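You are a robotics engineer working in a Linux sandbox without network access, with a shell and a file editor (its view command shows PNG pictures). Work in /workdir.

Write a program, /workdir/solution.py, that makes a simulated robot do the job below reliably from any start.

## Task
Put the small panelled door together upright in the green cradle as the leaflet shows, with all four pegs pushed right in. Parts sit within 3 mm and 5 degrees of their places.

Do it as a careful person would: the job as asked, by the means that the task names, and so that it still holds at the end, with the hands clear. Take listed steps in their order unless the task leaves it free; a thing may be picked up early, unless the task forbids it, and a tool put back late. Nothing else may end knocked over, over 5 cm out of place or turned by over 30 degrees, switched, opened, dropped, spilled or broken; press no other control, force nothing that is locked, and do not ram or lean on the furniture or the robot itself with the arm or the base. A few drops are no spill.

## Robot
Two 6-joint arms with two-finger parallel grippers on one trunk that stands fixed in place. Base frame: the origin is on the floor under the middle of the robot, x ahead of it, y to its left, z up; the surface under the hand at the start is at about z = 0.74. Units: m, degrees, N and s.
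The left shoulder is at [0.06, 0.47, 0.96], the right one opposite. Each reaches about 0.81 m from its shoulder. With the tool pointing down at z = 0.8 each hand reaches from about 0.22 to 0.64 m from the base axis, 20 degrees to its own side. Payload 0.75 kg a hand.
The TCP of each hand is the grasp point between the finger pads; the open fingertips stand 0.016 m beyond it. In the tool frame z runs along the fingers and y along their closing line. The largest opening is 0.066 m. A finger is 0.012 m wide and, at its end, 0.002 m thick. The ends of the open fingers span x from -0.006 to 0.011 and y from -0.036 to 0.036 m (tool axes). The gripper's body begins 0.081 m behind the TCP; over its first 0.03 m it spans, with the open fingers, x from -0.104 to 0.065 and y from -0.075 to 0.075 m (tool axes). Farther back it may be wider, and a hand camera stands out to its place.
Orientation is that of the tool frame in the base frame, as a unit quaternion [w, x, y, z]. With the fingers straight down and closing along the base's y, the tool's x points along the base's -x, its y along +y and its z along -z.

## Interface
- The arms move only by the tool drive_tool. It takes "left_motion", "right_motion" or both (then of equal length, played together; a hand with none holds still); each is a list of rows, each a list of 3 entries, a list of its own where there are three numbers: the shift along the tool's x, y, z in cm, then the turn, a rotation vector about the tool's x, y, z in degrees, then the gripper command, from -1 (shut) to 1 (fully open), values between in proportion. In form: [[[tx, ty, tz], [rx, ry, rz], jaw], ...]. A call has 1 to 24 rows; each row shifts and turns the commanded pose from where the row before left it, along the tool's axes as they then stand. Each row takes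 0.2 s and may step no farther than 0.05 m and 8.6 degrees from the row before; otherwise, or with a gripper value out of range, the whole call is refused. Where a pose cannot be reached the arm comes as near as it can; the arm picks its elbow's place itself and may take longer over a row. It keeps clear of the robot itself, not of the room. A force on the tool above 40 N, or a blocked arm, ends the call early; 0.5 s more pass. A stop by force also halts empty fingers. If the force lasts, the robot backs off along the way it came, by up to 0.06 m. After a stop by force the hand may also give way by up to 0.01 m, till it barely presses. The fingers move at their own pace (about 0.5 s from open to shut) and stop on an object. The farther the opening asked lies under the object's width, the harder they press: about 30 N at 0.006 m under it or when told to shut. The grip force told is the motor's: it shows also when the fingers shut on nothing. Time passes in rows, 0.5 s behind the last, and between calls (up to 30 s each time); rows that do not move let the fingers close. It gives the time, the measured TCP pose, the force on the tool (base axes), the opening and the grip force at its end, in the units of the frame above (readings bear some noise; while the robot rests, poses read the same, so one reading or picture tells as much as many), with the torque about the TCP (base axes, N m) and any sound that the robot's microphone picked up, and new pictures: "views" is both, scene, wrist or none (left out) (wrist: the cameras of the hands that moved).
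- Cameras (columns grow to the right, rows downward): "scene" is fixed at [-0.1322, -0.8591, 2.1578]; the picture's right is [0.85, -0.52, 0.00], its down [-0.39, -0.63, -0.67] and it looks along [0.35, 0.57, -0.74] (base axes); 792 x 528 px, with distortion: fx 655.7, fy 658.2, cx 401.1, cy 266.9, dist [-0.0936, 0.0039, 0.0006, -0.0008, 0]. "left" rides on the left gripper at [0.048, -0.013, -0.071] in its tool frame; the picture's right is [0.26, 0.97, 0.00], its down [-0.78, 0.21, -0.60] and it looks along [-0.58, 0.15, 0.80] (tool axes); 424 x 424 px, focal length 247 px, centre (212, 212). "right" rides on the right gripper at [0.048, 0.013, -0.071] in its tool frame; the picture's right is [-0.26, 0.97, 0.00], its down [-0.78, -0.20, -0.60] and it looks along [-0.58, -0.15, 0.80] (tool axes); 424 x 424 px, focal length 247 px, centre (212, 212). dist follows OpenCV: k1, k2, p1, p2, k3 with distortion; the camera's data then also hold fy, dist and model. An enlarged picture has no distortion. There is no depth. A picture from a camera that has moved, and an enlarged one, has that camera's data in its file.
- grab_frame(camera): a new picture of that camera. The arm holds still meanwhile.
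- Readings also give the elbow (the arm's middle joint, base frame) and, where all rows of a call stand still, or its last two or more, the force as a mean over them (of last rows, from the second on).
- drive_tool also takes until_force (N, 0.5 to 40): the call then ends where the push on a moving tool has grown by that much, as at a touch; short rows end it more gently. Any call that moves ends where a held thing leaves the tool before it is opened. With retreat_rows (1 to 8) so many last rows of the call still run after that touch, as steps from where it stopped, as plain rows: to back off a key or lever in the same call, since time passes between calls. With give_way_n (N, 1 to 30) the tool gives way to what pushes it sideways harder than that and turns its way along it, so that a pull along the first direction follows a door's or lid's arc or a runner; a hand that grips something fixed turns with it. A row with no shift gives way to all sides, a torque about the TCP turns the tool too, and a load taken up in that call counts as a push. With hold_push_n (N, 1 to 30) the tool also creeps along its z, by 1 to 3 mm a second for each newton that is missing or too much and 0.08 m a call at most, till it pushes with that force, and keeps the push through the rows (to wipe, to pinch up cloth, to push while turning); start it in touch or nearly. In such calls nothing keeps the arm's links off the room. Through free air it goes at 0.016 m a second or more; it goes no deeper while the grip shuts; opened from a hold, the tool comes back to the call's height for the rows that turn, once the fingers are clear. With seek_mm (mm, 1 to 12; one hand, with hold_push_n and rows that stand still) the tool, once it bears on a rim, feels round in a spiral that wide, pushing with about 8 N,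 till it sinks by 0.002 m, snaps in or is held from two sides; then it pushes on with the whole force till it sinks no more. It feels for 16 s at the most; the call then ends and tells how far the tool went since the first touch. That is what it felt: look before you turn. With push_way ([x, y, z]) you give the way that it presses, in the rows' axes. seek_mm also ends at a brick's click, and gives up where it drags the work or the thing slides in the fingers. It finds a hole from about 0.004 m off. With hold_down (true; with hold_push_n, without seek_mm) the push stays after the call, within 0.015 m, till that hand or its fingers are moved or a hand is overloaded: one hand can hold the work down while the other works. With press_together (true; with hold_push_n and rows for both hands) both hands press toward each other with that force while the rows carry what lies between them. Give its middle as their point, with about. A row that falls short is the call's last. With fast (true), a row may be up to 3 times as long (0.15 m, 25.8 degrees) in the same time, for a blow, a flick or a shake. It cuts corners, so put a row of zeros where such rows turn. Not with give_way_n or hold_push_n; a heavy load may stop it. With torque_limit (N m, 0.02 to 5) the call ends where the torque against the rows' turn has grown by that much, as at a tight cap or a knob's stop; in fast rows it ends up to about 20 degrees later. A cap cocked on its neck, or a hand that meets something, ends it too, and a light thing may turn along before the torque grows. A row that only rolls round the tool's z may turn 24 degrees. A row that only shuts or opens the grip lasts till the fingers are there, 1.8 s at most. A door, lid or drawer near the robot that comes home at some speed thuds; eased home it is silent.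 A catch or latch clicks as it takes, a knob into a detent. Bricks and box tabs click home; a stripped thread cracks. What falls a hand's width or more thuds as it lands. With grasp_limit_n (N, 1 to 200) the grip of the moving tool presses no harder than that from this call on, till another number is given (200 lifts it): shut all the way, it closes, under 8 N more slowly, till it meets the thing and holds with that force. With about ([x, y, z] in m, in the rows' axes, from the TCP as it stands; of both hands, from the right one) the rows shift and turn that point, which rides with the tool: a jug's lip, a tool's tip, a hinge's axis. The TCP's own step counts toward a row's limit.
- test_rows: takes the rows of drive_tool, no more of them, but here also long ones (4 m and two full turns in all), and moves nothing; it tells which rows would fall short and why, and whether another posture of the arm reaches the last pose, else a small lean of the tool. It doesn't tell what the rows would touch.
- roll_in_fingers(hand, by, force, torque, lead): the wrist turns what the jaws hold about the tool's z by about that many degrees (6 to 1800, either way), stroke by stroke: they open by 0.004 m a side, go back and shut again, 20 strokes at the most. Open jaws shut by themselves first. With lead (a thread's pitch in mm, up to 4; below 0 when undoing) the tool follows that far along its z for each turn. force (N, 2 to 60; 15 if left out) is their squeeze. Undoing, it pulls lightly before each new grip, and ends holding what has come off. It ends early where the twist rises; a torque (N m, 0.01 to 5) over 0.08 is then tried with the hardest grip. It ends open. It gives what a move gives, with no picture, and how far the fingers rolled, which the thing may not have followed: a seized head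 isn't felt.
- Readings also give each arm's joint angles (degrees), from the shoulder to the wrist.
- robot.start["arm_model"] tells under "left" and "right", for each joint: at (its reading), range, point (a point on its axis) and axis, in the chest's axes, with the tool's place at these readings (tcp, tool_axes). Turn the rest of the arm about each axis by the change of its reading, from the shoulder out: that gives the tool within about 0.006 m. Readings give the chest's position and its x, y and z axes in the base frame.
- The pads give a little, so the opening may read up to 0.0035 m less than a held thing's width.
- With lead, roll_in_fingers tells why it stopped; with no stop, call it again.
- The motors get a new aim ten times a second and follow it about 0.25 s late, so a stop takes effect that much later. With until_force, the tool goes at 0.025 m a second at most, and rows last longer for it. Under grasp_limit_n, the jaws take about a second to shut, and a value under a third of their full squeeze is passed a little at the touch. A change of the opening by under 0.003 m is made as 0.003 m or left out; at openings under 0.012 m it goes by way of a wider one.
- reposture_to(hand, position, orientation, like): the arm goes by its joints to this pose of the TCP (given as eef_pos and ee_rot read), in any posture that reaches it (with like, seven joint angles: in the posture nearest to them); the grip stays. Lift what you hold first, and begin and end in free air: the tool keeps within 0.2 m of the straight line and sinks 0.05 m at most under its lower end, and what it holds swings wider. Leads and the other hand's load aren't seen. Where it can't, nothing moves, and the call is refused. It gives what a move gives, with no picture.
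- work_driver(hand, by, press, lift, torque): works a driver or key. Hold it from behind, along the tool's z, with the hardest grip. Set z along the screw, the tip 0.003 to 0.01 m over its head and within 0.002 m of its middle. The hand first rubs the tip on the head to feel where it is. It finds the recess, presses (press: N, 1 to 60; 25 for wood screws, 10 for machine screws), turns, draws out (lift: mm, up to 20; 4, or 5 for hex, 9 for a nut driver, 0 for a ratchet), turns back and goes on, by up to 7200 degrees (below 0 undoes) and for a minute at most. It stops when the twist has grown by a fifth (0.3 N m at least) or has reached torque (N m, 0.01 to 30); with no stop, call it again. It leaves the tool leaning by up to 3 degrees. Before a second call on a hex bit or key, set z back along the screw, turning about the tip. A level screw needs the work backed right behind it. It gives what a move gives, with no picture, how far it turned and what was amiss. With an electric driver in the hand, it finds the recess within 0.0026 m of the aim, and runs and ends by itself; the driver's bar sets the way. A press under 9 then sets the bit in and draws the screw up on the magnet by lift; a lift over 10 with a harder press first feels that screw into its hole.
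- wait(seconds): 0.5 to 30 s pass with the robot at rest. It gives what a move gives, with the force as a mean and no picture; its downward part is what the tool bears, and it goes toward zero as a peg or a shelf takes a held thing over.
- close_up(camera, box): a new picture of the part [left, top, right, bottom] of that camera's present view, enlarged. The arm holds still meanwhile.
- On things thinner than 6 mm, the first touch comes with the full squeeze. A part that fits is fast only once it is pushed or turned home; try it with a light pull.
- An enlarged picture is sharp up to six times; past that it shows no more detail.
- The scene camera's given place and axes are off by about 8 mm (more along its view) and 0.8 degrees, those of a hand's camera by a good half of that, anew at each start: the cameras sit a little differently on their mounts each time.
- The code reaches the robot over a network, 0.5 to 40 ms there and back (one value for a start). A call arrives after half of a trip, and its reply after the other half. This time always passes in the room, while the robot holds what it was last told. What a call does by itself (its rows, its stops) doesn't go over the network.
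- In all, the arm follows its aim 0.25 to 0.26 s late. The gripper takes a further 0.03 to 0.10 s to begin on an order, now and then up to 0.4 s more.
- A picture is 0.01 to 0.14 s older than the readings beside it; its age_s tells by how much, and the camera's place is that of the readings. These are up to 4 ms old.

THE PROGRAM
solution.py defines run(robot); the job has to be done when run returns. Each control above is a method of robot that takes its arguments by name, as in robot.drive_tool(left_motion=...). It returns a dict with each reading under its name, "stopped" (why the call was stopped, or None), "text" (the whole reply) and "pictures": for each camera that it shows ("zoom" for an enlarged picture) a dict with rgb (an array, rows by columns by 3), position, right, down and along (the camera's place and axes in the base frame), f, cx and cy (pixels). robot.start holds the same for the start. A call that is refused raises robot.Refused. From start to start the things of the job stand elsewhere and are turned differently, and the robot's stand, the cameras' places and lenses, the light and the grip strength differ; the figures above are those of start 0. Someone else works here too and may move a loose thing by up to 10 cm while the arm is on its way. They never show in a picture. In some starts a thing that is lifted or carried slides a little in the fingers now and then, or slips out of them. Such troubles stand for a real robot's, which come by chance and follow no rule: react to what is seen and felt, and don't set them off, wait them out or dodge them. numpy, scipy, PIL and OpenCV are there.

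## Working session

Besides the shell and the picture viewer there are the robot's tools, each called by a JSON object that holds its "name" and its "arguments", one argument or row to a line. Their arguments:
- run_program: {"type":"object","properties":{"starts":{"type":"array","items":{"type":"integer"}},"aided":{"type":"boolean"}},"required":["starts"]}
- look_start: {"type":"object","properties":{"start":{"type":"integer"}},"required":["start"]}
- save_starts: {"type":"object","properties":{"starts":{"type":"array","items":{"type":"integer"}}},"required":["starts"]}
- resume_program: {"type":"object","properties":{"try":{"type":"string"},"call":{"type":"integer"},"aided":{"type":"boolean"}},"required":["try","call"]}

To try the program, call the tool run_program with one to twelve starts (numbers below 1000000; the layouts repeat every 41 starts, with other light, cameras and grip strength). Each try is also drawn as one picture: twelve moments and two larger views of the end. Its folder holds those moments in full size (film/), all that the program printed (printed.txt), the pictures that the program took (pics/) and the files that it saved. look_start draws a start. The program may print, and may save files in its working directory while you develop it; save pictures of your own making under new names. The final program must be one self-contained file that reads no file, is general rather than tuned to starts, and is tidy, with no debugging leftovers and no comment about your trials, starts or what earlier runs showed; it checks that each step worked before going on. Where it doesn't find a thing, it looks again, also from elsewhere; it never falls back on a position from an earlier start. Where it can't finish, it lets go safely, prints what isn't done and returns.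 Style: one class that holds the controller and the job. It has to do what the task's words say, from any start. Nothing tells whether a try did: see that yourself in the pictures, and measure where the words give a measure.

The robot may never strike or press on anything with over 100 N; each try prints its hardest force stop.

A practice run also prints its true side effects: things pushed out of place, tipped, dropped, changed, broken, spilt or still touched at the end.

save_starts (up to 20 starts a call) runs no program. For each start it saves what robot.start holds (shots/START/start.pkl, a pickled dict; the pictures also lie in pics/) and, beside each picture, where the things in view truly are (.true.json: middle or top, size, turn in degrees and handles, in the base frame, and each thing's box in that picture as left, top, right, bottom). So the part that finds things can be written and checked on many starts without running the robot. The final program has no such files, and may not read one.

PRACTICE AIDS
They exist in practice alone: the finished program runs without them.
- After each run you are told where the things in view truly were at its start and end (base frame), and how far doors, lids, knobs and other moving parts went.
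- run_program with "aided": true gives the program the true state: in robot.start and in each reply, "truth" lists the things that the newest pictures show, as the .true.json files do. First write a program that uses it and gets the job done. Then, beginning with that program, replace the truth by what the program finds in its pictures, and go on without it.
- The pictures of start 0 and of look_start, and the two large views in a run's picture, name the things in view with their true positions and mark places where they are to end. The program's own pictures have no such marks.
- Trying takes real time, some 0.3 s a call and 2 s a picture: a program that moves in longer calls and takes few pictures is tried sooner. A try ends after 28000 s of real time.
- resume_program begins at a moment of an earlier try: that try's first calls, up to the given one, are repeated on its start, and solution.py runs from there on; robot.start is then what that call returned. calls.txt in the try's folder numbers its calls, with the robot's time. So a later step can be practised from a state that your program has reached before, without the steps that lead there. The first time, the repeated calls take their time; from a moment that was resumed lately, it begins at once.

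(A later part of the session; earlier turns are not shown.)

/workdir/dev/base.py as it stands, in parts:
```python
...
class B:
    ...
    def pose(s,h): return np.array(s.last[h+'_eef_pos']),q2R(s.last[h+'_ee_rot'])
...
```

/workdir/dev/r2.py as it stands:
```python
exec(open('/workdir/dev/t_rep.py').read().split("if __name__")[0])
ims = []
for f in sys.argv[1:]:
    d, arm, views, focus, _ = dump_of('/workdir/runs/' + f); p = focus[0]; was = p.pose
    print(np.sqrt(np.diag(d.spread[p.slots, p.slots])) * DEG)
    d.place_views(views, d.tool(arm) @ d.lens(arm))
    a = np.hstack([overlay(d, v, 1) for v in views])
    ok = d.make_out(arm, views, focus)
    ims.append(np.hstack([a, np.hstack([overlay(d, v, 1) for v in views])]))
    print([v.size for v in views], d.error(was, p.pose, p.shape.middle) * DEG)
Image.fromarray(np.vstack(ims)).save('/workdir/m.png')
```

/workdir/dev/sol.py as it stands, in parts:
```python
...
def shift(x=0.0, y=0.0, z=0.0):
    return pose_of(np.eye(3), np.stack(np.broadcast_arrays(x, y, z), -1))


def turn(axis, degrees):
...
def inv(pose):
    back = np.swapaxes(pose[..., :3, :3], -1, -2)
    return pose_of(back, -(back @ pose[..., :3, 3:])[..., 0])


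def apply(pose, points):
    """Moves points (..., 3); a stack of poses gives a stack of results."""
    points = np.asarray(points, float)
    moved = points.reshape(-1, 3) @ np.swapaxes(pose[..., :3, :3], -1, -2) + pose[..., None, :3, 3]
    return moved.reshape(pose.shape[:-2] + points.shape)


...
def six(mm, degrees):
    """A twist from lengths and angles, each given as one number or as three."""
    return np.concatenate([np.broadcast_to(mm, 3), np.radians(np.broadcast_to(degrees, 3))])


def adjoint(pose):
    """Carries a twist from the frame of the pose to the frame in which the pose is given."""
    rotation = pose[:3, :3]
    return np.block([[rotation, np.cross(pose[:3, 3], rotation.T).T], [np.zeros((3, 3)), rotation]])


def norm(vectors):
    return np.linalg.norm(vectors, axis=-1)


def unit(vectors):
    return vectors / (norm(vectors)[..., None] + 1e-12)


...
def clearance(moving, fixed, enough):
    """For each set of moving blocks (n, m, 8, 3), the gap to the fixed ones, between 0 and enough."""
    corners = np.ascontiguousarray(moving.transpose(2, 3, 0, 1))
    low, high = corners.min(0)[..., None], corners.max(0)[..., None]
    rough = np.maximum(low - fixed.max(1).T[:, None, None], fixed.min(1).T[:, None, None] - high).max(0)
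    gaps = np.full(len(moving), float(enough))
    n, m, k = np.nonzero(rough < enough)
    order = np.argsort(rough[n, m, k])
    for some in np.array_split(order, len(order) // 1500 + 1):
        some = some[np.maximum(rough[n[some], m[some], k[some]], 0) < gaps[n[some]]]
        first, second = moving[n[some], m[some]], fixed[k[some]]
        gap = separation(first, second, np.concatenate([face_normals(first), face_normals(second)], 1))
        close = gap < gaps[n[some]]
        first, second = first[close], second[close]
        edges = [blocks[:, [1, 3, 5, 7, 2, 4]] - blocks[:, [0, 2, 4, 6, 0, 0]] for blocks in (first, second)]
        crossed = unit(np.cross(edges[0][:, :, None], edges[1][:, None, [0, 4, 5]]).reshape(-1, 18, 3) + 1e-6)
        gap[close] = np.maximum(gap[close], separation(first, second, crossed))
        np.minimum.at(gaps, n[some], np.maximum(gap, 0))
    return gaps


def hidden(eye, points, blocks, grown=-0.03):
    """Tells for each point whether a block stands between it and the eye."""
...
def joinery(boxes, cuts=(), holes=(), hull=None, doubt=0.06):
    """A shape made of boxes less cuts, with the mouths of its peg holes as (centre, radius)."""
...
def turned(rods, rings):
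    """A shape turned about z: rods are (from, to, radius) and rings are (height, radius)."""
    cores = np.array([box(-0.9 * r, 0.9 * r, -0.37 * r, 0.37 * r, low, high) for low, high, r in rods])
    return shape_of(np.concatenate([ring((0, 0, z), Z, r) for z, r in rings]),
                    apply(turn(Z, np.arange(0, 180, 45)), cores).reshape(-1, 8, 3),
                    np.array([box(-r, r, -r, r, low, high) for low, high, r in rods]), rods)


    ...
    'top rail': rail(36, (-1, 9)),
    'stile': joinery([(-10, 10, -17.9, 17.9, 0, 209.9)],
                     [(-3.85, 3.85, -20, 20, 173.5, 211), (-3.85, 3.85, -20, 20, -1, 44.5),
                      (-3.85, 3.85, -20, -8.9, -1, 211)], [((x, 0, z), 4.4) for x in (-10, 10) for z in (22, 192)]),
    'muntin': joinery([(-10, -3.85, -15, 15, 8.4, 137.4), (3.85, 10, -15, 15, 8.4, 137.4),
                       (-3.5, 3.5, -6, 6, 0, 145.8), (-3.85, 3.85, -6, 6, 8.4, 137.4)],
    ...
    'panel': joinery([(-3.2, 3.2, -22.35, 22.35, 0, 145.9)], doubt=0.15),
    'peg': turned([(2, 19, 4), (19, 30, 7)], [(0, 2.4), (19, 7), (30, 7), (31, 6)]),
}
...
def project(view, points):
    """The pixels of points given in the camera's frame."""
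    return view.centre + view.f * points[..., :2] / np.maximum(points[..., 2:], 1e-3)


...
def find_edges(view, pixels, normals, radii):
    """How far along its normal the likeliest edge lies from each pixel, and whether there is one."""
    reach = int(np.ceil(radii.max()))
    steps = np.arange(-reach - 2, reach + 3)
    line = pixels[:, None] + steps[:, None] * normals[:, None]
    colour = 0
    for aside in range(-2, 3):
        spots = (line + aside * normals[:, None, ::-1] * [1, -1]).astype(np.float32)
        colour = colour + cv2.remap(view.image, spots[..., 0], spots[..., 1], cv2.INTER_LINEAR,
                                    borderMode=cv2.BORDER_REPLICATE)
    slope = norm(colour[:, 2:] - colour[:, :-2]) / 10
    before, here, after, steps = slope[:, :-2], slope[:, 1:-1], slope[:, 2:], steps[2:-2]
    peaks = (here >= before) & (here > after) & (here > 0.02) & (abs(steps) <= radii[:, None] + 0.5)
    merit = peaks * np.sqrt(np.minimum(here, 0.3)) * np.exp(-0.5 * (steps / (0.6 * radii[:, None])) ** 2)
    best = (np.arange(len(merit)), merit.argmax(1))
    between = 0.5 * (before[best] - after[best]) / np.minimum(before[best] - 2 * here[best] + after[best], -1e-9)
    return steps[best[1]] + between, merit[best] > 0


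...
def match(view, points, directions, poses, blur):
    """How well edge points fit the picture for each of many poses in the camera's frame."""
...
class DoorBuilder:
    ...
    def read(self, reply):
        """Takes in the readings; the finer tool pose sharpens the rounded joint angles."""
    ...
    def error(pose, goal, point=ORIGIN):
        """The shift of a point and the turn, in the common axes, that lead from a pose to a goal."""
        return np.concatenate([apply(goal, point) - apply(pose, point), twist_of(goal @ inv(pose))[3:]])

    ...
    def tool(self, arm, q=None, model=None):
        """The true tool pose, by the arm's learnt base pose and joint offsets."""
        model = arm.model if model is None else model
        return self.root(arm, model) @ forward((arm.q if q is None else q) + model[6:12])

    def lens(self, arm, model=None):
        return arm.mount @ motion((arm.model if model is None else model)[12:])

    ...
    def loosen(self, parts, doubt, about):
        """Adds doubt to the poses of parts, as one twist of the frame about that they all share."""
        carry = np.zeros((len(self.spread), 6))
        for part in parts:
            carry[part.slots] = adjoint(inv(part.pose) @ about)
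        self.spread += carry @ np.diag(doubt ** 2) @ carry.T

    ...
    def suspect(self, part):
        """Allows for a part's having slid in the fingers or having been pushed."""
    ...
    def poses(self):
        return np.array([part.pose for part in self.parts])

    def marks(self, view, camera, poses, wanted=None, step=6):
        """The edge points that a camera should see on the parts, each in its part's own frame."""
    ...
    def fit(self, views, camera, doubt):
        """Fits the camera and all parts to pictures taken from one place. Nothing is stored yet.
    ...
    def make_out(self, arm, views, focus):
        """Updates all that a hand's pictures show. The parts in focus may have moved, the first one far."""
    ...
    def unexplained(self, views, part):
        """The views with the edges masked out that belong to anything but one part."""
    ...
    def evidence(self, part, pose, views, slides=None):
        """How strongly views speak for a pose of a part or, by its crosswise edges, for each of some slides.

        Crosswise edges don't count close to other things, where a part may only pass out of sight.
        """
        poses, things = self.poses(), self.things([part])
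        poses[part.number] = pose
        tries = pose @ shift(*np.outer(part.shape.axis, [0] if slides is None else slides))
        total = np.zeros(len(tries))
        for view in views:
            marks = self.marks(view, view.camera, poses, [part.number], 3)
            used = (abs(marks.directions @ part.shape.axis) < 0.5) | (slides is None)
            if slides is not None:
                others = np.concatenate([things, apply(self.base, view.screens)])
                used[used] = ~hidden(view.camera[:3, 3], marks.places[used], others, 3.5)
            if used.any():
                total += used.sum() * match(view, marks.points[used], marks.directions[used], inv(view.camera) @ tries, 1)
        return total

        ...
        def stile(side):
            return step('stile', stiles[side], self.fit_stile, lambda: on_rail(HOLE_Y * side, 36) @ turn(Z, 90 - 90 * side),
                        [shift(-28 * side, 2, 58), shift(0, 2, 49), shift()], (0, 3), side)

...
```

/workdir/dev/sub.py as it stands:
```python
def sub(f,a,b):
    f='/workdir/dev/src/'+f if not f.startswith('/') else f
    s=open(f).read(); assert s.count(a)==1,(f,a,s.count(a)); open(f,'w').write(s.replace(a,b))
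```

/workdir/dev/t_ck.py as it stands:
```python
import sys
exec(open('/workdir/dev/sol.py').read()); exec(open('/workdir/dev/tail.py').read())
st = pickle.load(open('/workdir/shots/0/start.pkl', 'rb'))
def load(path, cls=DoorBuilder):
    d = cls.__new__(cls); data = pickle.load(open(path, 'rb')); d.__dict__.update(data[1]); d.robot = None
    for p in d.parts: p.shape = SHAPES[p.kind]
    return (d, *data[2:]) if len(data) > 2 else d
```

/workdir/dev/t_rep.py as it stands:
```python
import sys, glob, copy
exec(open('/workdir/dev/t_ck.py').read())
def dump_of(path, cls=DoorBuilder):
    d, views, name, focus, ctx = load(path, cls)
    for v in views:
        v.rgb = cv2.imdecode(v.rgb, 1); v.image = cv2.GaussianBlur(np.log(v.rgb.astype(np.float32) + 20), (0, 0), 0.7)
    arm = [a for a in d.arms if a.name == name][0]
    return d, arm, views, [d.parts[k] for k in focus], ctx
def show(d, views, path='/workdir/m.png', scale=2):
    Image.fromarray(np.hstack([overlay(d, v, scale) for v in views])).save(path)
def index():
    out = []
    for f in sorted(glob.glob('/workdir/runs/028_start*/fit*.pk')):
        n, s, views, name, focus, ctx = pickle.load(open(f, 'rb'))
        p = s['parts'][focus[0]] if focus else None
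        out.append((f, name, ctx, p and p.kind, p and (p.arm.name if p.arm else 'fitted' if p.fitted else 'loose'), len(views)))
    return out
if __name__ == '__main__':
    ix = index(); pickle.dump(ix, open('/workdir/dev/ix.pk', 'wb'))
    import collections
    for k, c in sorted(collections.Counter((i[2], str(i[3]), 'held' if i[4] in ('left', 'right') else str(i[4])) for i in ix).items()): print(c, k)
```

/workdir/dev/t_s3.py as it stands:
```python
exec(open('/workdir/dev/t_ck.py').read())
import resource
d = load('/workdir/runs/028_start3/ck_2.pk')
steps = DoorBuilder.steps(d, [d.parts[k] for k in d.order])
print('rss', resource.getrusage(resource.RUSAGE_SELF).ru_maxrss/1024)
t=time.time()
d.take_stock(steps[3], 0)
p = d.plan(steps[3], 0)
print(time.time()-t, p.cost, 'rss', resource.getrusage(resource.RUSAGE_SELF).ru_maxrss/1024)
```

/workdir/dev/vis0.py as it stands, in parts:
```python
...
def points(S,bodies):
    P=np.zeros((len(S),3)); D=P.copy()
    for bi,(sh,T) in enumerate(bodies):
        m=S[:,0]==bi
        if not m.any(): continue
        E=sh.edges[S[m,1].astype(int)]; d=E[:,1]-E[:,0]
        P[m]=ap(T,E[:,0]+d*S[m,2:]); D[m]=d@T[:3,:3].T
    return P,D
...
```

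```bash
cd /workdir/dev; python3 - <<'EOF'
import json,glob
t=json.load(open(sorted(glob.glob('/workdir/shots/0/*/*scene*.true.json')+glob.glob('/workdir/shots/0/*scene*.true.json'))[0]))
for x in (t if isinstance(t,list) else t.get('things',t)):
    print({k:v for k,v in x.items() if k not in ('box',)})
EOF
cat > t_pegfit.py <<'EOF'
exec(open('/workdir/dev/t_rep.py').read().split("if __name__")[0])
ix = pickle.load(open('ix.pk', 'rb'))
files = [f for f, name, ctx, k, state, n in ix if ctx in ('sees/examine/assemble', 'sees/attempt/attempt') and k == 'peg'][int(sys.argv[1])::6]
data = [dump_of(f) for f in files]
def pin(d, p, host, pose, doubt):
    p.pose = pose
    carry = np.eye(len(d.spread)); carry[p.slots] = 0; carry[p.slots, host.slots] = adjoint(inv(pose) @ host.pose)
    d.spread = carry @ d.spread @ carry.T; d.loosen([p], doubt + 1e-4, pose @ shift(z=12))
for d, arm, views, focus, _ in data:
    p = focus[0]; d.make_out(arm, views, focus); d.cam = views[0].camera
    d.stile = stile = min(d.parts[4:6], key=lambda s: norm((s.pose - p.pose)[:2, 3])); side = np.sign(stile.pose[1, 3])
    d.hole = turn(Z, 90 - 90 * side) @ shift(9, 0, 192 if p.pose[2, 3] > 150 else 22) @ turn(Y, -90)
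    pin(d, p, stile, stile.pose @ d.hole @ shift(z=0.5), six((0.3, 0.3, 3), (2.5, 2.5, 0)))
for z1, r2, top, R in eval(sys.argv[2]):
    shape = turned([(2, 19, 4), (19, z1, R)], [(0, 2.4), (19, R), (z1, R), (top, r2)])
    out = []
    for d, arm, views, focus, _ in data:
        p = focus[0]; p.shape = shape
        r = d.fit(views, d.cam, np.diag(six(0.3, 0.05) ** 2))
        rel = inv(r.poses[d.stile.number] @ d.hole) @ r.poses[p.number]; head = apply(rel, (0, 0, 19)); los = unit(apply(p.pose, (0, 0, 25)) - d.cam[:3, 3])
        out.append((r.support[p.number], head[2] - 19, head[1] * np.sign(los[1]), head[0], np.degrees(np.arccos(abs(rel[2, 2])))))
    print(z1, r2, top, R, 'mean', np.mean(out, 0), 'median', np.median(out, 0), 'sd', np.std(out, 0), np.array(out)[:, 1].round(1), flush=True)
EOF
(python3 t_pegfit.py 0 "[(30,6,31,7),(29.5,5.5,31,7),(29.7,5.5,31.2,7),(30,5.5,31.5,7),(29.3,5.3,31.3,7)]" > g1.txt & python3 t_pegfit.py 0 "[(29.5,5.5,31.3,7.1),(29.5,5.2,31.3,7),(29.5,5.5,31,7.1),(29.2,5.4,31.2,7.1),(29.5,5.7,31.2,7)]" > g2.txt; wait); cat g1.txt g2.txt
```

```text
{'name': 'wide bottom rail', 'centre': [0.42, 0.02, 0.781], 'size': [0.25, 0.044, 0.02], 'yaw': -90.0, 'tilt': 90, 'foot_top_z': [0.759, 0.803]}
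{'name': 'narrow top rail', 'centre': [0.355, 0.02, 0.777], 'size': [0.25, 0.036, 0.02], 'yaw': -90.0, 'tilt': 90, 'foot_top_z': [0.759, 0.795]}
{'name': 'oak stile', 'centre': [0.56, 0.37, 0.864], 'size': [0.036, 0.21, 0.02], 'yaw': -90.0, 'tilt': 90, 'foot_top_z': [0.759, 0.969]}
{'name': 'oak stile', 'centre': [0.56, 0.295, 0.864], 'size': [0.036, 0.21, 0.02], 'yaw': -90.0, 'tilt': 90, 'foot_top_z': [0.759, 0.969]}
{'name': 'oak muntin', 'centre': [0.56, 0.225, 0.832], 'size': [0.03, 0.146, 0.02], 'yaw': -90.0, 'tilt': 90, 'foot_top_z': [0.759, 0.905]}
{'name': 'walnut panel', 'centre': [0.49, -0.205, 0.833], 'size': [0.045, 0.146, 0.007], 'yaw': -90.0, 'tilt': 90, 'foot_top_z': [0.759, 0.906]}
{'name': 'maple panel', 'centre': [0.49, -0.295, 0.833], 'size': [0.045, 0.146, 0.007], 'yaw': -90.0, 'tilt': 90, 'foot_top_z': [0.759, 0.906]}
{'name': 'maple panel', 'centre': [0.57, -0.205, 0.833], 'size': [0.045, 0.146, 0.007], 'yaw': -90.0, 'tilt': 90, 'foot_top_z': [0.759, 0.906]}
{'name': 'walnut panel', 'centre': [0.57, -0.295, 0.833], 'size': [0.045, 0.146, 0.007], 'yaw': -90.0, 'tilt': 90, 'foot_top_z': [0.759, 0.906]}
{'name': 'walnut peg', 'centre': [0.43, 0.355, 0.775], 'size': [0.014, 0.014, 0.031], 'yaw': -90.0, 'tilt': 0, 'foot_top_z': [0.759, 0.79]}
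{'name': 'walnut peg', 'centre': [0.43, 0.305, 0.775], 'size': [0.014, 0.014, 0.031], 'yaw': -90.0, 'tilt': 0, 'foot_top_z': [0.759, 0.79]}
{'name': 'walnut peg', 'centre': [0.43, 0.255, 0.775], 'size': [0.014, 0.014, 0.031], 'yaw': -90.0, 'tilt': 0, 'foot_top_z': [0.759, 0.79]}
{'name': 'walnut peg', 'centre': [0.43, 0.205, 0.775], 'size': [0.014, 0.014, 0.031], 'yaw': -90.0, 'tilt': 0, 'foot_top_z': [0.759, 0.79]}
{'name': 'door cradle', 'centre': [0.52, 0.02, 0.797], 'size': [0.29, 0.07, 0.075], 'yaw': -90.0, 'tilt': 0, 'foot_top_z': [0.759, 0.834]}
{'name': 'panelled door kit board', 'centre': [0.47, 0.02, 0.767], 'size': [0.78, 0.32, 0.055], 'yaw': -90.0, 'tilt': 0, 'foot_top_z': [0.74, 0.794]}
30 6 31 7 mean [ 0.75  0.86 -0.07 -0.48  5.08] median [ 0.76  0.74 -0.04 -0.49  5.05] sd [0.04 0.7  0.2  0.2  1.56] [0.5 1.1 3.1 1.3 0.3 0.7 0.2 0.7 1.1 1.1 0.3 0.2 0.8 0.8]
29.5 5.5 31 7 mean [ 0.78  1.14 -0.26 -0.38  3.6 ] median [ 0.78  1.02 -0.14 -0.36  3.6 ] sd [0.04 0.75 0.27 0.12 1.18] [0.7 1.4 3.4 1.6 0.5 1.4 0.5 0.9 1.5 1.1 0.4 0.3 1.3 1. ]
29.7 5.5 31.2 7 mean [ 0.78  0.88 -0.05 -0.53  3.66] median [ 0.78  0.77 -0.02 -0.51  3.67] sd [0.03 0.75 0.25 0.11 1.08] [0.4 1.2 3.2 1.3 0.3 1.  0.3 0.6 1.2 0.8 0.2 0.1 1.  0.8]
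30 5.5 31.5 7 mean [ 0.75  0.65  0.01 -0.57  3.71] median [ 0.75  0.55 -0.01 -0.57  3.53] sd [0.05 0.72 0.2  0.19 0.93] [ 0.1  0.8  2.8  1.   0.9  0.7  0.   0.3  0.9  0.4 -0.1 -0.1  1.   0.5]
29.3 5.3 31.3 7 mean [ 0.78  0.94 -0.1  -0.48  3.35] median [ 0.78  0.82 -0.12 -0.47  3.29] sd [0.04 0.76 0.26 0.13 1.04] [0.4 1.2 3.2 1.4 0.4 1.4 0.4 0.6 1.3 0.8 0.2 0.1 1.  0.8]
29.5 5.5 31.3 7.1 mean [ 0.77  0.83  0.   -0.63  3.62] median [ 0.77  0.73  0.05 -0.65  3.62] sd [0.04 0.73 0.25 0.21 0.92] [0.3 1.  3.  1.1 1.4 0.9 0.2 0.5 1.1 0.6 0.1 0.  0.8 0.7]
29.5 5.2 31.3 7 mean [ 0.77  1.09 -0.2  -0.45  3.67] median [ 0.77  1.02 -0.16 -0.48  3.49] sd [0.04 0.79 0.3  0.18 1.15] [0.5 1.3 3.3 1.4 1.6 1.8 0.5 0.7 1.3 0.8 0.2 0.1 1.2 0.8]
29.5 5.5 31 7.1 mean [ 0.77  1.12 -0.19 -0.47  3.45] median [ 0.78  1.01 -0.1  -0.44  3.63] sd [0.04 0.75 0.26 0.13 1.14] [0.7 1.4 3.4 1.5 0.5 1.3 0.5 0.8 1.5 1.  0.4 0.3 1.3 1. ]
29.2 5.4 31.2 7.1 mean [ 0.79  0.95 -0.07 -0.56  3.32] median [ 0.8   0.83 -0.03 -0.55  3.18] sd [0.04 0.75 0.25 0.13 1.  ] [0.5 1.2 3.2 1.3 0.3 1.2 0.4 0.7 1.3 0.8 0.2 0.1 1.1 0.8]
29.5 5.7 31.2 7 mean [ 0.78  0.75  0.04 -0.59  4.29] median [ 0.78  0.66  0.05 -0.57  4.31] sd [0.04 0.72 0.22 0.13 1.1 ] [0.4 1.  3.  1.2 0.2 0.7 0.1 0.5 1.1 0.6 0.2 0.1 0.7 0.7]
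```

```bash
cd /workdir/dev; cat > t_stile.py <<'EOF'
exec(open('/workdir/dev/t_gam.py').read().split("G = (0")[0])
files = [f for f, name, ctx, k, state, n in ix if ctx == 'sees/attempt/attempt' and k == 'stile'][::2]
data = [dump_of(f) for f in files]
for d, arm, views, focus, _ in data:
    d.was = focus[0].pose; d.cam = d.tool(arm) @ d.lens(arm); d.suspect(focus[0])
for GAMMA, t, w, g, b, r in eval(sys.argv[1]):
    shape = joinery([(-t, t, -w, w, 0, 209.9)], [(-g, g, -20, 20, 173.5, 211), (-g, g, -20, 20, -1, 44.5), (-g, g, -20, -b, -1, 211)], [((x, 0, z), r) for x in (-t, t) for z in (22, 192)])
    out = []
    for d, arm, views, focus, _ in data:
        p = focus[0]; p.shape = shape; d.random = np.random.default_rng(0)
        res = d.fit(views, d.cam, np.diag(six(0.7, 0.15) ** 2))
        e = d.error(d.was, res.poses[p.number], p.shape.middle); los = unit(apply(d.was, p.shape.middle) - d.cam[:3, 3])
        out.append((res.support[p.number], e[:3] @ los, e[2]))
    print(GAMMA, t, w, g, b, r, np.mean(out, 0), np.std(out, 0), flush=True)
EOF
(python3 t_stile.py "[(1,10,17.9,3.85,8.9,4.4),(1,9.9,17.9,3.85,8.9,4.4),(1,10,17.75,3.85,8.9,4.4),(1,9.9,17.75,3.85,8.9,4.4),(0,9.9,17.75,3.85,8.9,4.4)]" > g1.txt & python3 t_stile.py "[(1,10,17.9,4,8.9,4.4),(1,10,17.9,3.7,8.9,4.4),(1,10,17.9,3.85,8.5,4.4),(1,9.85,17.7,3.85,8.9,4.4),(0,9.85,17.7,3.85,8.9,4.4)]" > g2.txt; wait); cat g1.txt g2.txt
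```

```text
1 10 17.9 3.85 8.9 4.4 [ 0.9   1.74 -0.41] [0.03 0.77 0.63]
1 9.9 17.9 3.85 8.9 4.4 [0.93 0.49 0.11] [0.02 0.68 0.63]
1 10 17.75 3.85 8.9 4.4 [ 0.9   1.27 -0.15] [0.02 0.8  0.79]
1 9.9 17.75 3.85 8.9 4.4 [0.93 0.44 0.3 ] [0.02 0.59 0.8 ]
0 9.9 17.75 3.85 8.9 4.4 [ 0.93  1.45 -0.08] [0.03 0.67 0.83]
1 10 17.9 4 8.9 4.4 [ 0.93  2.42 -0.71] [0.02 0.75 0.66]
1 10 17.9 3.7 8.9 4.4 [ 0.85  1.73 -0.33] [0.04 0.95 0.56]
1 10 17.9 3.85 8.5 4.4 [ 0.9   1.7  -0.48] [0.03 0.84 0.38]
1 9.85 17.7 3.85 8.9 4.4 [ 0.93 -0.48  0.79] [0.02 0.7  0.87]
0 9.85 17.7 3.85 8.9 4.4 [0.93 0.56 0.44] [0.03 0.8  0.95]
```

```bash
cd /workdir/dev; (python3 t_stile.py "[(1,9.9,17.85,3.9,8.9,4.4),(1,9.87,17.85,3.9,8.9,4.4)]" > g1.txt & python3 t_stile.py "[(1,9.85,17.9,3.95,8.9,4.4),(1,9.87,17.9,3.85,8.9,4.4)]" > g2.txt; wait); cat g1.txt g2.txt; grep -h -v "stops so far" ../runs/028_start45/log.txt | grep -A14 "plan top rail" | cut -c1-240 | head -60; python3 r2.py 028_start45/fit0679.pk
```

```text
1 9.9 17.85 3.9 8.9 4.4 [0.94 0.88 0.11] [0.02 0.58 0.56]
1 9.87 17.85 3.9 8.9 4.4 [0.94 0.46 0.06] [0.02 0.63 0.25]
1 9.85 17.9 3.95 8.9 4.4 [0.93 0.89 0.08] [0.02 0.59 0.76]
1 9.87 17.9 3.85 8.9 4.4 [0.93 0.1  0.08] [0.02 0.83 0.4 ]
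[654 t=1392 r=1218] plan top rail  cost 2.3 lift 0 dt=0.3 [('left', 20.0, array([ 0.,  0., 16.]), array([ 0.  ,  0.5 , -0.87]))] None
[662 t=1416 r=1229] look left True q=0.81 n=1 dt=0.3 cam [-0.04  0.12 -0.23 -0.03  0.01 -0.07] weak {} 
        focus 0.75 [ 0.   -0.01  0.    0.   -0.   -0.  ] sd [0.04 0.07 0.04 0.02 0.03 0.02]
[668 t=1429 r=1236] take left top rail support 0.7494736842085539 opening 19.2 [ 0.32  0.    0.46 -0.    0.01 -0.  ]
[677 t=1456 r=1269] look right True q=0.89 n=2 dt=3.5 cam [-0.16  0.24 -0.47  0.03  0.01  0.1 ] weak {'bottom rail2': 0.41, 'peg12': 0.49} 
        focus 0.95 [  0.67   1.47 -17.13  -0.28  -2.23  -0.15] sd [0.28 0.36 0.15 0.04 0.12 0.05]
[679 t=1456 r=1273] look left True q=0.82 n=1 dt=0.5 cam [-0.02  0.44 -0.14  0.01  0.02 -0.03] weak {'bottom rail2': 0.52, 'stile4': 0.37}
[679 t=1456 r=1274] TURNED ROUND top rail
[679 t=1456 r=1274] SETBACK top rail 0 the top rail is the wrong way round | offset [ -26.26    2.92   39.92 -176.92   -0.19   -3.43]
[679 t=1456 r=1275] plan top rail  cost 41.0 lift None dt=0.3 [('left', 20.0, array([ 0., -0.,  3.]), array([-0.04,  0.51,  0.86]))] None
[684 t=1480 r=1290] SETBACK top rail 1 the top rail lies badly for fitting | offset [-133.64 -114.1  -210.   -180.     -0.99    0.  ]
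[689 t=1486 r=1298] look right True q=0.78 n=1 dt=0.9 cam [-0.16 -0.21  0.27 -0.01 -0.06 -0.  ] weak {'peg14': 0.46} 
        focus 0.77 [-1.14 -0.51  0.14  0.15  0.02 -0.02] sd [0.23 0.24 0.28 0.09 0.11 0.07]
[689 t=1486 r=1300] TURNED ROUND top rail
[689 t=1486 r=1301] plan top rail  cost 2.5 lift 0 dt=0.4 [('left', 20.0, array([0., 0., 9.]), array([ 0.  , -0.5 , -0.87]))] None
[695 t=1499 r=1309] look left True q=0.93 n=1 dt=0.3 cam [-0.04 -0.07  0.14  0.03  0.04 -0.07] weak {} 
        focus 0.95 [-0.2   0.04  0.11 -0.    0.05 -0.05] sd [0.14 0.2  0.17 0.08 0.09 0.05]
[702 t=1514 r=1316] take left top rail support 0.9485578352633108 opening 19.400000000000002 [-0.11 -0.    0.82  0.   -0.1   0.  ]
[712 t=1544 r=1344] look right True q=0.76 n=1 dt=2.3 cam [-0.28 -0.08  0.18  0.01 -0.03 -0.03] weak {'muntin6': 0.49, 'panel8': 0.53} 
        focus 0.79 [ 0.04  1.33 -0.14  0.12 -0.06 -0.13] sd [0.28 0.31 0.22 0.1  0.11 0.07]
[714 t=1544 r=1348] look left True q=0.91 n=1 dt=0.3 cam [ 0.42 -0.25  0.16  0.02 -0.11  0.02] weak {}
[718 t=1552 r=1357] look right True q=0.76 n=2 dt=2.6 cam [-0.2   0.11  0.2  -0.02  0.01  0.01] weak {'stile5': 0.38} 
        focus 0.86 [ 0.09 -0.29  0.26 -0.    0.12  0.13] sd [0.18 0.27 0.19 0.07 0.07 0.04]
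[720 t=1552 r=1361] look left True q=0.93 n=1 dt=0.3 cam [ 0.52 -0.13  0.03  0.09 -0.02 -0.01] weak {}
[723 t=1561 r=1365]     hover [-1.62  0.51  5.7   0.04 -0.09 -0.24] F [-8.2  4.6 -4.9] w 19.4
[724 t=1563 r=1367]     press [ 0.57 -0.17 -2.41  0.05  0.16  0.21] F [ 3.7 -2.7  0.4] w 19.4
[726 t=1567 r=1371]     shifted [-0.08 -0.2  -0.25 -0.12  0.02 -0.21] F [ 4.2 -2.8  0.5] w 19.4
[729 t=1567 r=1375] look right True q=0.78 n=1 dt=2.0 cam [-0.09  0.08  0.42  0.   -0.03 -0.04] weak {} 
        focus 0.9 [ 0.02 -0.39 -0.32 -0.16  0.03  0.02] sd [0.19 0.24 0.16 0.04 0.06 0.04]Traceback (most recent call last):
  File "/workdir/dev/r2.py", line 4, in <module>
    d, arm, views, focus, _ = dump_of('/workdir/runs/' + f); p = focus[0]; was = p.pose
                                                                 ~~~~~^^^
IndexError: list index out of range
```

View /workdir/m.png

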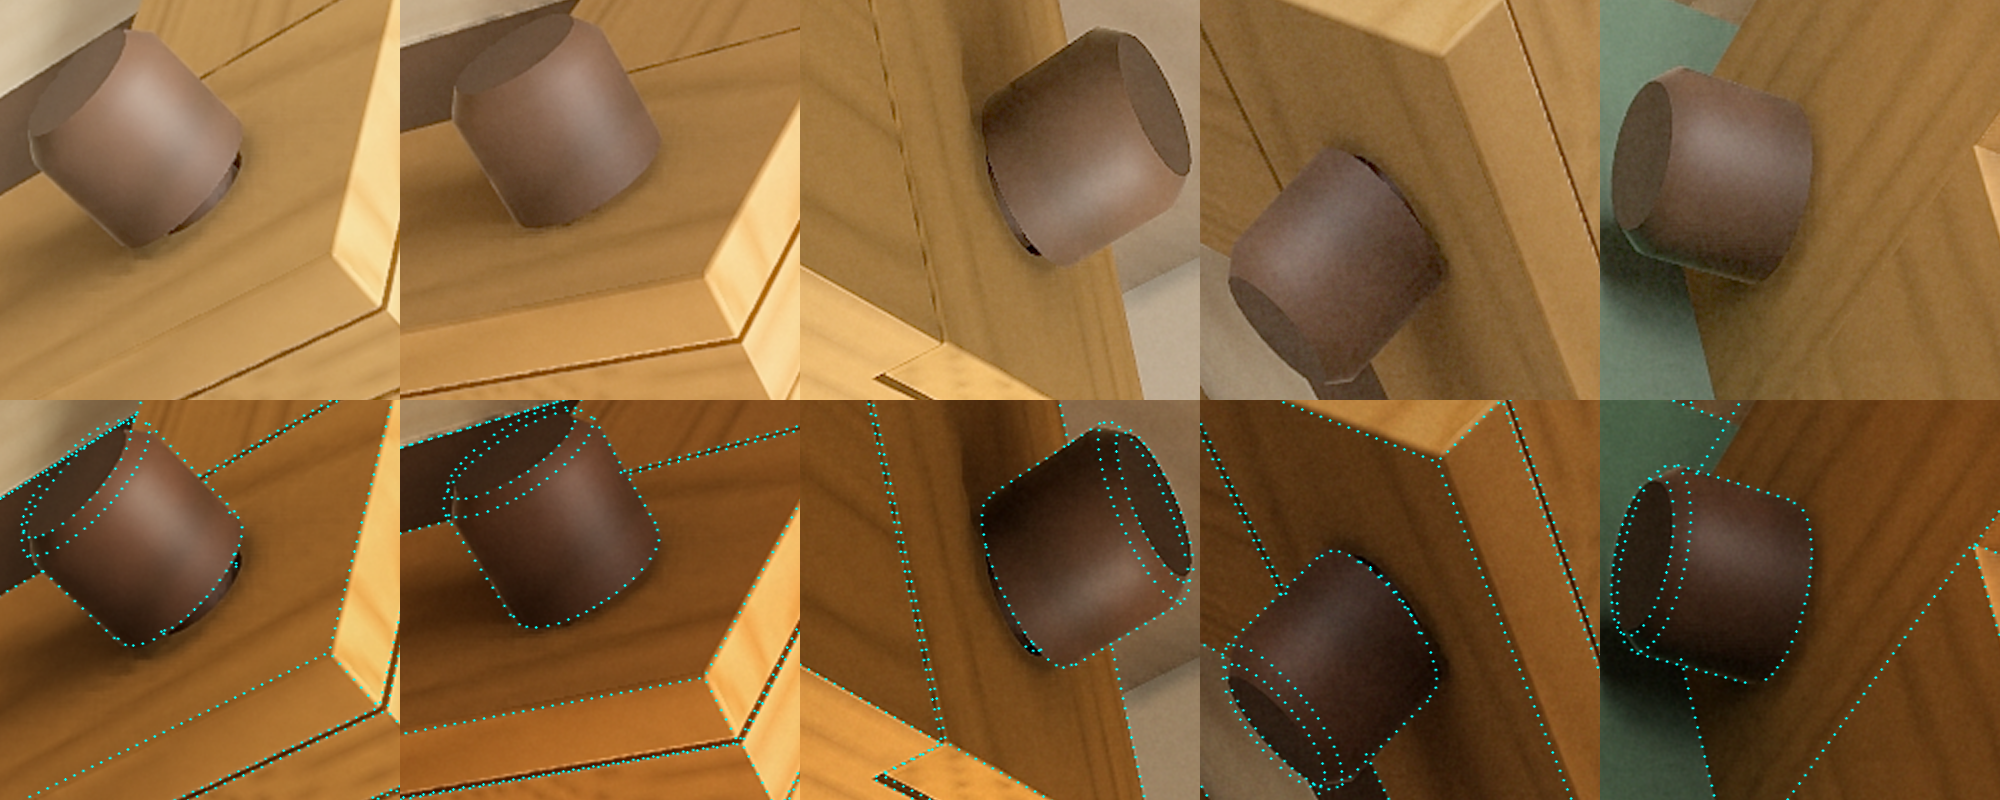

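```bash
cd /workdir/dev; cat > t_flip.py <<'EOF'
exec(open('/workdir/dev/t_rep.py').read().split("if __name__")[0])
ix = pickle.load(open('ix.pk', 'rb'))
def scores(d, part, views):
    views, middle = d.unexplained(views, part), shift(*part.shape.middle)
    flips = [middle @ flip @ inv(middle) for flip in (np.eye(4), turn(X, 180), turn(Y, 180), turn(Z, 180))]
    return np.array([d.evidence(part, part.pose @ flip, views)[0] for flip in flips])
for f, name, ctx, k, state, n in ix:
    if k == 'top rail' and ctx in ('sees/inspect/approach', 'sees/examine/find', 'sees/examine/take_stock') :
        d, arm, views, focus, _ = dump_of(f); p = focus[0]
        d.make_out(arm, views, focus); s = scores(d, p, views); print(f[14:], ctx, p.support, s, s.max() - s[0], flush=True)
        if '45/fit0677' in f: show(d, views, scale=1.5)
EOF
python3 t_flip.py
```

```text
028_start14/fit0630.pk sees/inspect/approach 0.9045469203453572 [655.31 607.52 608.   655.65] 0.33456122875213623
028_start14/fit0636.pk sees/inspect/approach 0.885160938350014 [669.05 577.13 576.95 665.87] 0.0
028_start15/fit0615.pk sees/inspect/approach 0.9598308668042292 [614.62 555.21 552.2  610.51] 0.0
028_start15/fit0621.pk sees/inspect/approach 0.9712595097183117 [685.65 590.87 587.83 690.16] 4.510352253913879
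028_start16/fit0597.pk sees/examine/take_stock None [ -66.7  -127.87 -127.74  -66.22] 0.4790569841861725
028_start16/fit0602.pk sees/examine/take_stock None [ -67.31 -107.54 -107.2   -68.4 ] 0.0
028_start16/fit0606.pk sees/examine/take_stock None [-59.14 -92.38 -94.51 -60.48] 0.0
028_start16/fit0610.pk sees/examine/take_stock None [ -55.99 -109.03 -108.01  -57.29] 0.0
028_start16/fit0614.pk sees/examine/take_stock None [ -83.68 -111.85 -110.8   -82.64] 1.043788056820631
028_start16/fit0630.pk sees/examine/find None [-4.4  30.58 27.88 -6.32] 34.97752385400236
028_start16/fit0635.pk sees/examine/find 0.43949428055255774 [ 44.22 -12.07 -14.55  43.69] 0.0
028_start16/fit0640.pk sees/examine/find 0.43949428055255774 [-34.65 -77.37 -76.57 -35.99] 0.0
028_start16/fit0672.pk sees/examine/find 0.9852085354001326 [854.77 755.91 756.76 856.26] 1.4869901537895203
028_start16/fit0677.pk sees/examine/find 0.9678312739647041 [820.24 715.59 713.4  818.48] 0.0
028_start16/fit0696.pk sees/inspect/approach 0.9822695035417454 [362.29 367.05 364.24 362.67] 4.762794375419617
028_start16/fit0702.pk sees/inspect/approach 0.9388916378007451 [735.32 669.41 666.14 735.82] 0.5003974437713623
028_start17/fit0559.pk sees/inspect/approach 0.5668190373741133 [300.09 231.73 229.55 300.68] 0.5897151231765747
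028_start17/fit0569.pk sees/inspect/approach 0.9641895530399458 [698.7  604.38 599.02 693.21] 0.0
028_start18/fit0625.pk sees/inspect/approach 0.9511688311663611 [821.73 761.31 765.07 817.79] 0.0
028_start18/fit0631.pk sees/inspect/approach 0.9449660928509527 [736.58 658.25 656.62 734.22] 0.0
028_start19/fit0645.pk sees/inspect/approach 0.8198025233109724 [710.1  675.84 677.42 709.4 ] 0.0
028_start19/fit0653.pk sees/inspect/approach 0.9296511627879959 [685.5  596.76 596.05 685.72] 0.2183510661125183
028_start45/fit0677.pk sees/inspect/approach 0.9459801645896898 [811.55 870.42 872.49 812.75] 60.936723589897156
028_start45/fit0689.pk sees/examine/take_stock 0.7692032868868018 [739.02 802.5  801.97 740.79] 63.4771483540535
028_start45/fit0712.pk sees/inspect/approach 0.785236938029206 [586.45 535.06 534.27 586.58] 0.12995773553848267
028_start45/fit0718.pk sees/inspect/approach 0.8607242339808894 [662.91 571.28 571.48 662.36] 0.0
028_start46/fit0556.pk sees/inspect/approach 0.7332397332371593 [614.06 587.98 583.49 614.62] 0.5655691027641296
028_start46/fit0565.pk sees/inspect/approach 0.9502501389634516 [688.05 628.18 631.76 686.34] 0.0
028_start7/fit0585.pk sees/examine/take_stock 0.9693034238374344 [-101.47 -155.85 -156.41 -101.69] 0.0
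028_start7/fit0590.pk sees/examine/take_stock 0.9693034238374344 [ -91.58 -136.42 -135.56  -91.4 ] 0.17966556549072266
028_start7/fit0605.pk sees/examine/find 0.2827699917551978 [113.71  97.43  95.76 111.64] 0.0
028_start7/fit0610.pk sees/examine/find 0.2827699917551978 [72.59 19.43 16.88 71.48] 0.0
028_start7/fit0614.pk sees/examine/find 0.4729786342679644 [-46.74 -56.11 -55.14 -45.45] 1.2915830109268427
028_start7/fit0618.pk sees/examine/find 0.3938257993376096 [40.7  23.74 22.47 39.52] 0.0
028_start7/fit0623.pk sees/examine/find 0.3938257993376096 [-28.73 -30.7  -31.12 -29.2 ] 0.0
028_start7/fit0639.pk sees/examine/find 0.9733384853130862 [487.39 416.86 418.83 490.68] 3.295313537120819
028_start7/fit0644.pk sees/examine/find 0.9827459618190477 [1068.61  948.2   948.26 1071.39] 2.778957426548004
028_start7/fit0661.pk sees/inspect/approach 0.9556259904882548 [508.92 496.37 497.64 508.95] 0.026598334312438965
028_start7/fit0668.pk sees/inspect/approach 0.968831168828373 [704.09 612.81 612.59 705.95] 1.8522579073905945
```

View /workdir/m.png

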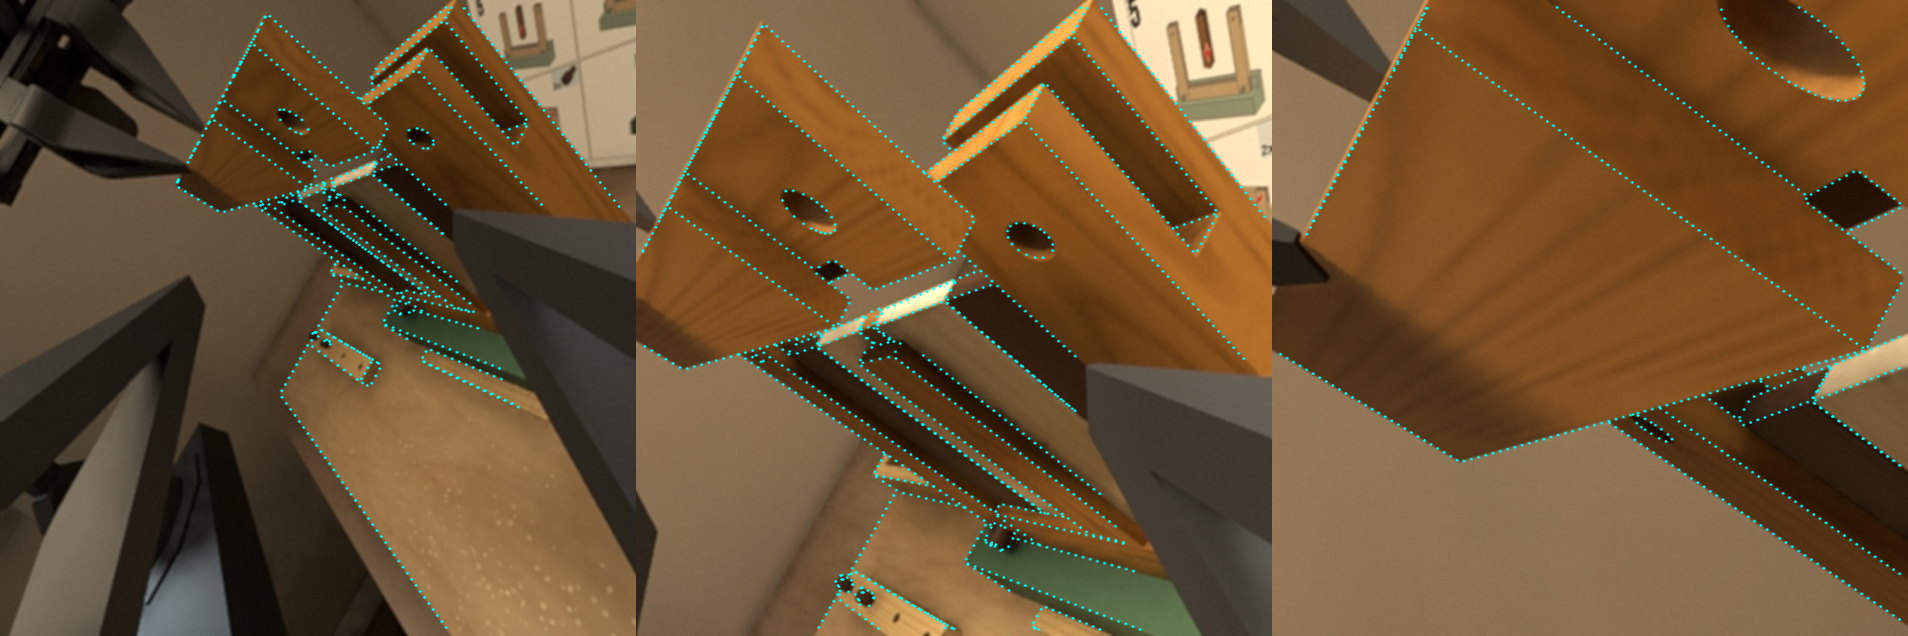

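```bash
cd /workdir/dev; cp -r src src_028; cat > e7.py <<'EOF'
from sub import sub
sub('e_see.py', """            marks = self.marks(view, view.camera, poses, [part.number], 3)
            used = (abs(marks.directions @ part.shape.axis) < 0.5) | (slides is None)
            if slides is not None:
                others = np.concatenate([things, apply(self.base, view.screens)])
                used[used] = ~hidden(view.camera[:3, 3], marks.places[used], others, 3.5)
            if used.any():
                total += used.sum() * match(view, marks.points[used], marks.directions[used], inv(view.camera) @ tries, 1)
""", """            marks, to_view = self.marks(view, view.camera, poses, [part.number], 3), inv(view.camera)
            used = np.flatnonzero((abs(marks.directions @ part.shape.axis) < 0.5) | (slides is None))
            if slides is not None:
                others = np.concatenate([things, apply(self.base, view.screens)])
                used = used[~hidden(view.camera[:3, 3], marks.places[used], others, 3.5)]
            used = used[np.unique(project(view, apply(to_view, marks.places[used])) // 4, True, axis=0)[1]]
            if len(used):
                total += len(used) * match(view, marks.points[used], marks.directions[used], to_view @ tries, 1)
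""")
sub('e_see.py', """        Crosswise edges don't count close to other things, where a part may only pass out of sight.
""", """        Edges that fall together count once, and crosswise ones not at all close to other things,
        where a part may only pass out of sight.
""")
sub('c_vis.py', """    slope = norm(colour[:, 2:] - colour[:, :-2]) / 10
    before, here, after, steps = slope[:, :-2], slope[:, 1:-1], slope[:, 2:], steps[2:-2]
    peaks = (here >= before) & (here > after) & (here > 0.02) & (abs(steps) <= radii[:, None] + 0.5)
    merit = peaks * np.sqrt(np.minimum(here, 0.3)) * np.exp(-0.5 * (steps / (0.6 * radii[:, None])) ** 2)
""", """    contrast, light = norm(colour[:, 3:-1] - colour[:, 1:-3]) / 10, np.exp(colour / 5)
    slope = norm(light[:, 2:] - light[:, :-2])
    before, here, after, steps = slope[:, :-2], slope[:, 1:-1], slope[:, 2:], steps[2:-2]
    peaks = (here >= before) & (here > after) & (contrast > 0.02) & (abs(steps) <= radii[:, None] + 0.5)
    merit = peaks * np.sqrt(np.minimum(contrast, 0.3)) * np.exp(-0.5 * (steps / (0.6 * radii[:, None])) ** 2)
""")
sub('b_kit.py', """    'stile': joinery([(-10, 10, -17.9, 17.9, 0, 209.9)],
                     [(-3.85, 3.85, -20, 20, 173.5, 211), (-3.85, 3.85, -20, 20, -1, 44.5),
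                      (-3.85, 3.85, -20, -8.9, -1, 211)], [((x, 0, z), 4.4) for x in (-10, 10) for z in (22, 192)]),
""", """    'stile': joinery([(-9.87, 9.87, -17.85, 17.85, 0, 209.9)],
                     [(-3.9, 3.9, -20, 20, 173.5, 211), (-3.9, 3.9, -20, 20, -1, 44.5), (-3.9, 3.9, -20, -8.9, -1, 211)],
                     [((x, 0, z), 4.4) for x in (-9.87, 9.87) for z in (22, 192)]),
""")
sub('b_kit.py', "turned([(2, 19, 4), (19, 30, 7)], [(0, 2.4), (19, 7), (30, 7), (31, 6)])", "turned([(2, 19, 4), (19, 29.6, 7)], [(0, 2.4), (19, 7), (29.6, 7), (31.2, 5.4)])")
sub('a_geo.py', """    low, high = corners.min(0)[..., None], corners.max(0)[..., None]
    rough = np.maximum(low - fixed.max(1).T[:, None, None], fixed.min(1).T[:, None, None] - high).max(0)
""", """    rough = np.full(moving.shape[:2] + (len(fixed),), -np.inf, np.float32)
    for low, high, bottom, top in zip(corners.min(0), corners.max(0), fixed.min(1).T, fixed.max(1).T):
        np.maximum(rough, np.maximum(low[..., None] - top, bottom - high[..., None]), out=rough)
""")
EOF
python3 e7.py; cat src/*.py > sol.py; python3 t_s3.py; python3 t_flip.py | grep -v None | cut -c1-140
```

```text
rss 115.82421875
0.9939441680908203 10.717189980791657 rss 125.8125
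028_start14/fit0630.pk sees/inspect/approach 0.9451789745212988 [479.04 432.28 427.02 469.5 ] 0.0
028_start14/fit0636.pk sees/inspect/approach 0.8876742279287033 [508.84 434.94 435.79 503.71] 0.0
028_start15/fit0615.pk sees/inspect/approach 0.9682875264236497 [446.44 391.51 392.   446.11] 0.0
028_start15/fit0621.pk sees/inspect/approach 0.9674128648314897 [506.18 434.12 432.83 506.63] 0.45433807373046875
028_start16/fit0635.pk sees/examine/find 0.41889428918463045 [ 30.95  -6.37 -12.11  29.74] 0.0
028_start16/fit0640.pk sees/examine/find 0.43949428055255774 [-26.48 -61.43 -60.83 -29.79] 0.0
028_start16/fit0672.pk sees/examine/find 0.9871225577242736 [706.65 624.68 624.81 709.43] 2.7779541015625
028_start16/fit0677.pk sees/examine/find 0.9672619047598484 [592.33 517.18 514.33 592.27] 0.0
028_start16/fit0696.pk sees/inspect/approach 0.9866844207679243 [267.94 256.51 257.31 262.57] 0.0
028_start16/fit0702.pk sees/inspect/approach 0.9370508054499705 [564.63 505.26 513.   572.82] 8.189231872558594
028_start17/fit0559.pk sees/inspect/approach 0.5971960097045089 [200.23 186.65 185.97 198.23] 0.0
028_start17/fit0569.pk sees/inspect/approach 0.9633817985972986 [535.83 457.53 456.97 538.31] 2.4801025390625
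028_start18/fit0625.pk sees/inspect/approach 0.9511688311663609 [611.82 575.   574.71 612.64] 0.824462890625
028_start18/fit0631.pk sees/inspect/approach 0.8954214360018335 [552.05 493.38 480.4  542.27] 0.0
028_start19/fit0645.pk sees/inspect/approach 0.6784890426739375 [297.35 259.36 255.92 298.14] 0.7913665771484375
028_start19/fit0653.pk sees/inspect/approach 0.9683139534855575 [527.47 462.35 461.91 522.34] 0.0
028_start45/fit0677.pk sees/inspect/approach 0.9499894492488922 [546.58 473.72 475.39 543.98] 0.0
028_start45/fit0689.pk sees/examine/take_stock 0.7757278266743823 [644.23 695.07 696.29 647.4 ] 52.06561279296875
028_start45/fit0712.pk sees/inspect/approach 0.8366412213714914 [411.02 366.92 374.79 408.01] 0.0
028_start45/fit0718.pk sees/inspect/approach 0.899248538822992 [510.08 436.79 427.25 504.91] 0.0
028_start46/fit0556.pk sees/inspect/approach 0.8857850070690041 [378.16 357.18 348.74 375.14] 0.0
028_start46/fit0565.pk sees/inspect/approach 0.9538632573625522 [528.7  479.26 479.38 532.28] 3.5789871215820312
028_start7/fit0585.pk sees/examine/take_stock 0.9693034238374344 [ -74.14 -114.13 -115.72  -74.94] 0.0
028_start7/fit0590.pk sees/examine/take_stock 0.9693034238374344 [ -67.52 -102.59 -100.47  -67.36] 0.1551961898803711
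028_start7/fit0605.pk sees/examine/find 0.29243466299781784 [73.65 63.22 66.12 70.41] 0.0
028_start7/fit0610.pk sees/examine/find 0.2827699917551978 [ 25.35  -9.44 -12.19  25.55] 0.20697784423828125
028_start7/fit0614.pk sees/examine/find 0.4746044962521327 [-35.71 -43.4  -40.9  -33.01] 2.700375556945801
028_start7/fit0618.pk sees/examine/find 0.38654906284368956 [40.38 28.43 30.93 40.8 ] 0.4228978157043457
028_start7/fit0623.pk sees/examine/find 0.3938257993376096 [-22.73 -23.02 -20.39 -22.88] 2.3378114700317383
028_start7/fit0639.pk sees/examine/find 0.9638508371348409 [400.97 348.56 355.68 401.61] 0.6375045776367188
028_start7/fit0644.pk sees/examine/find 0.9871583195725789 [791.31 709.15 710.72 797.17] 5.8593292236328125
028_start7/fit0661.pk sees/inspect/approach 0.9778129952425426 [388.48 367.67 358.61 388.8 ] 0.32370758056640625
028_start7/fit0668.pk sees/inspect/approach 0.9774891774863566 [532.49 468.82 467.66 539.68] 7.1917572021484375
```

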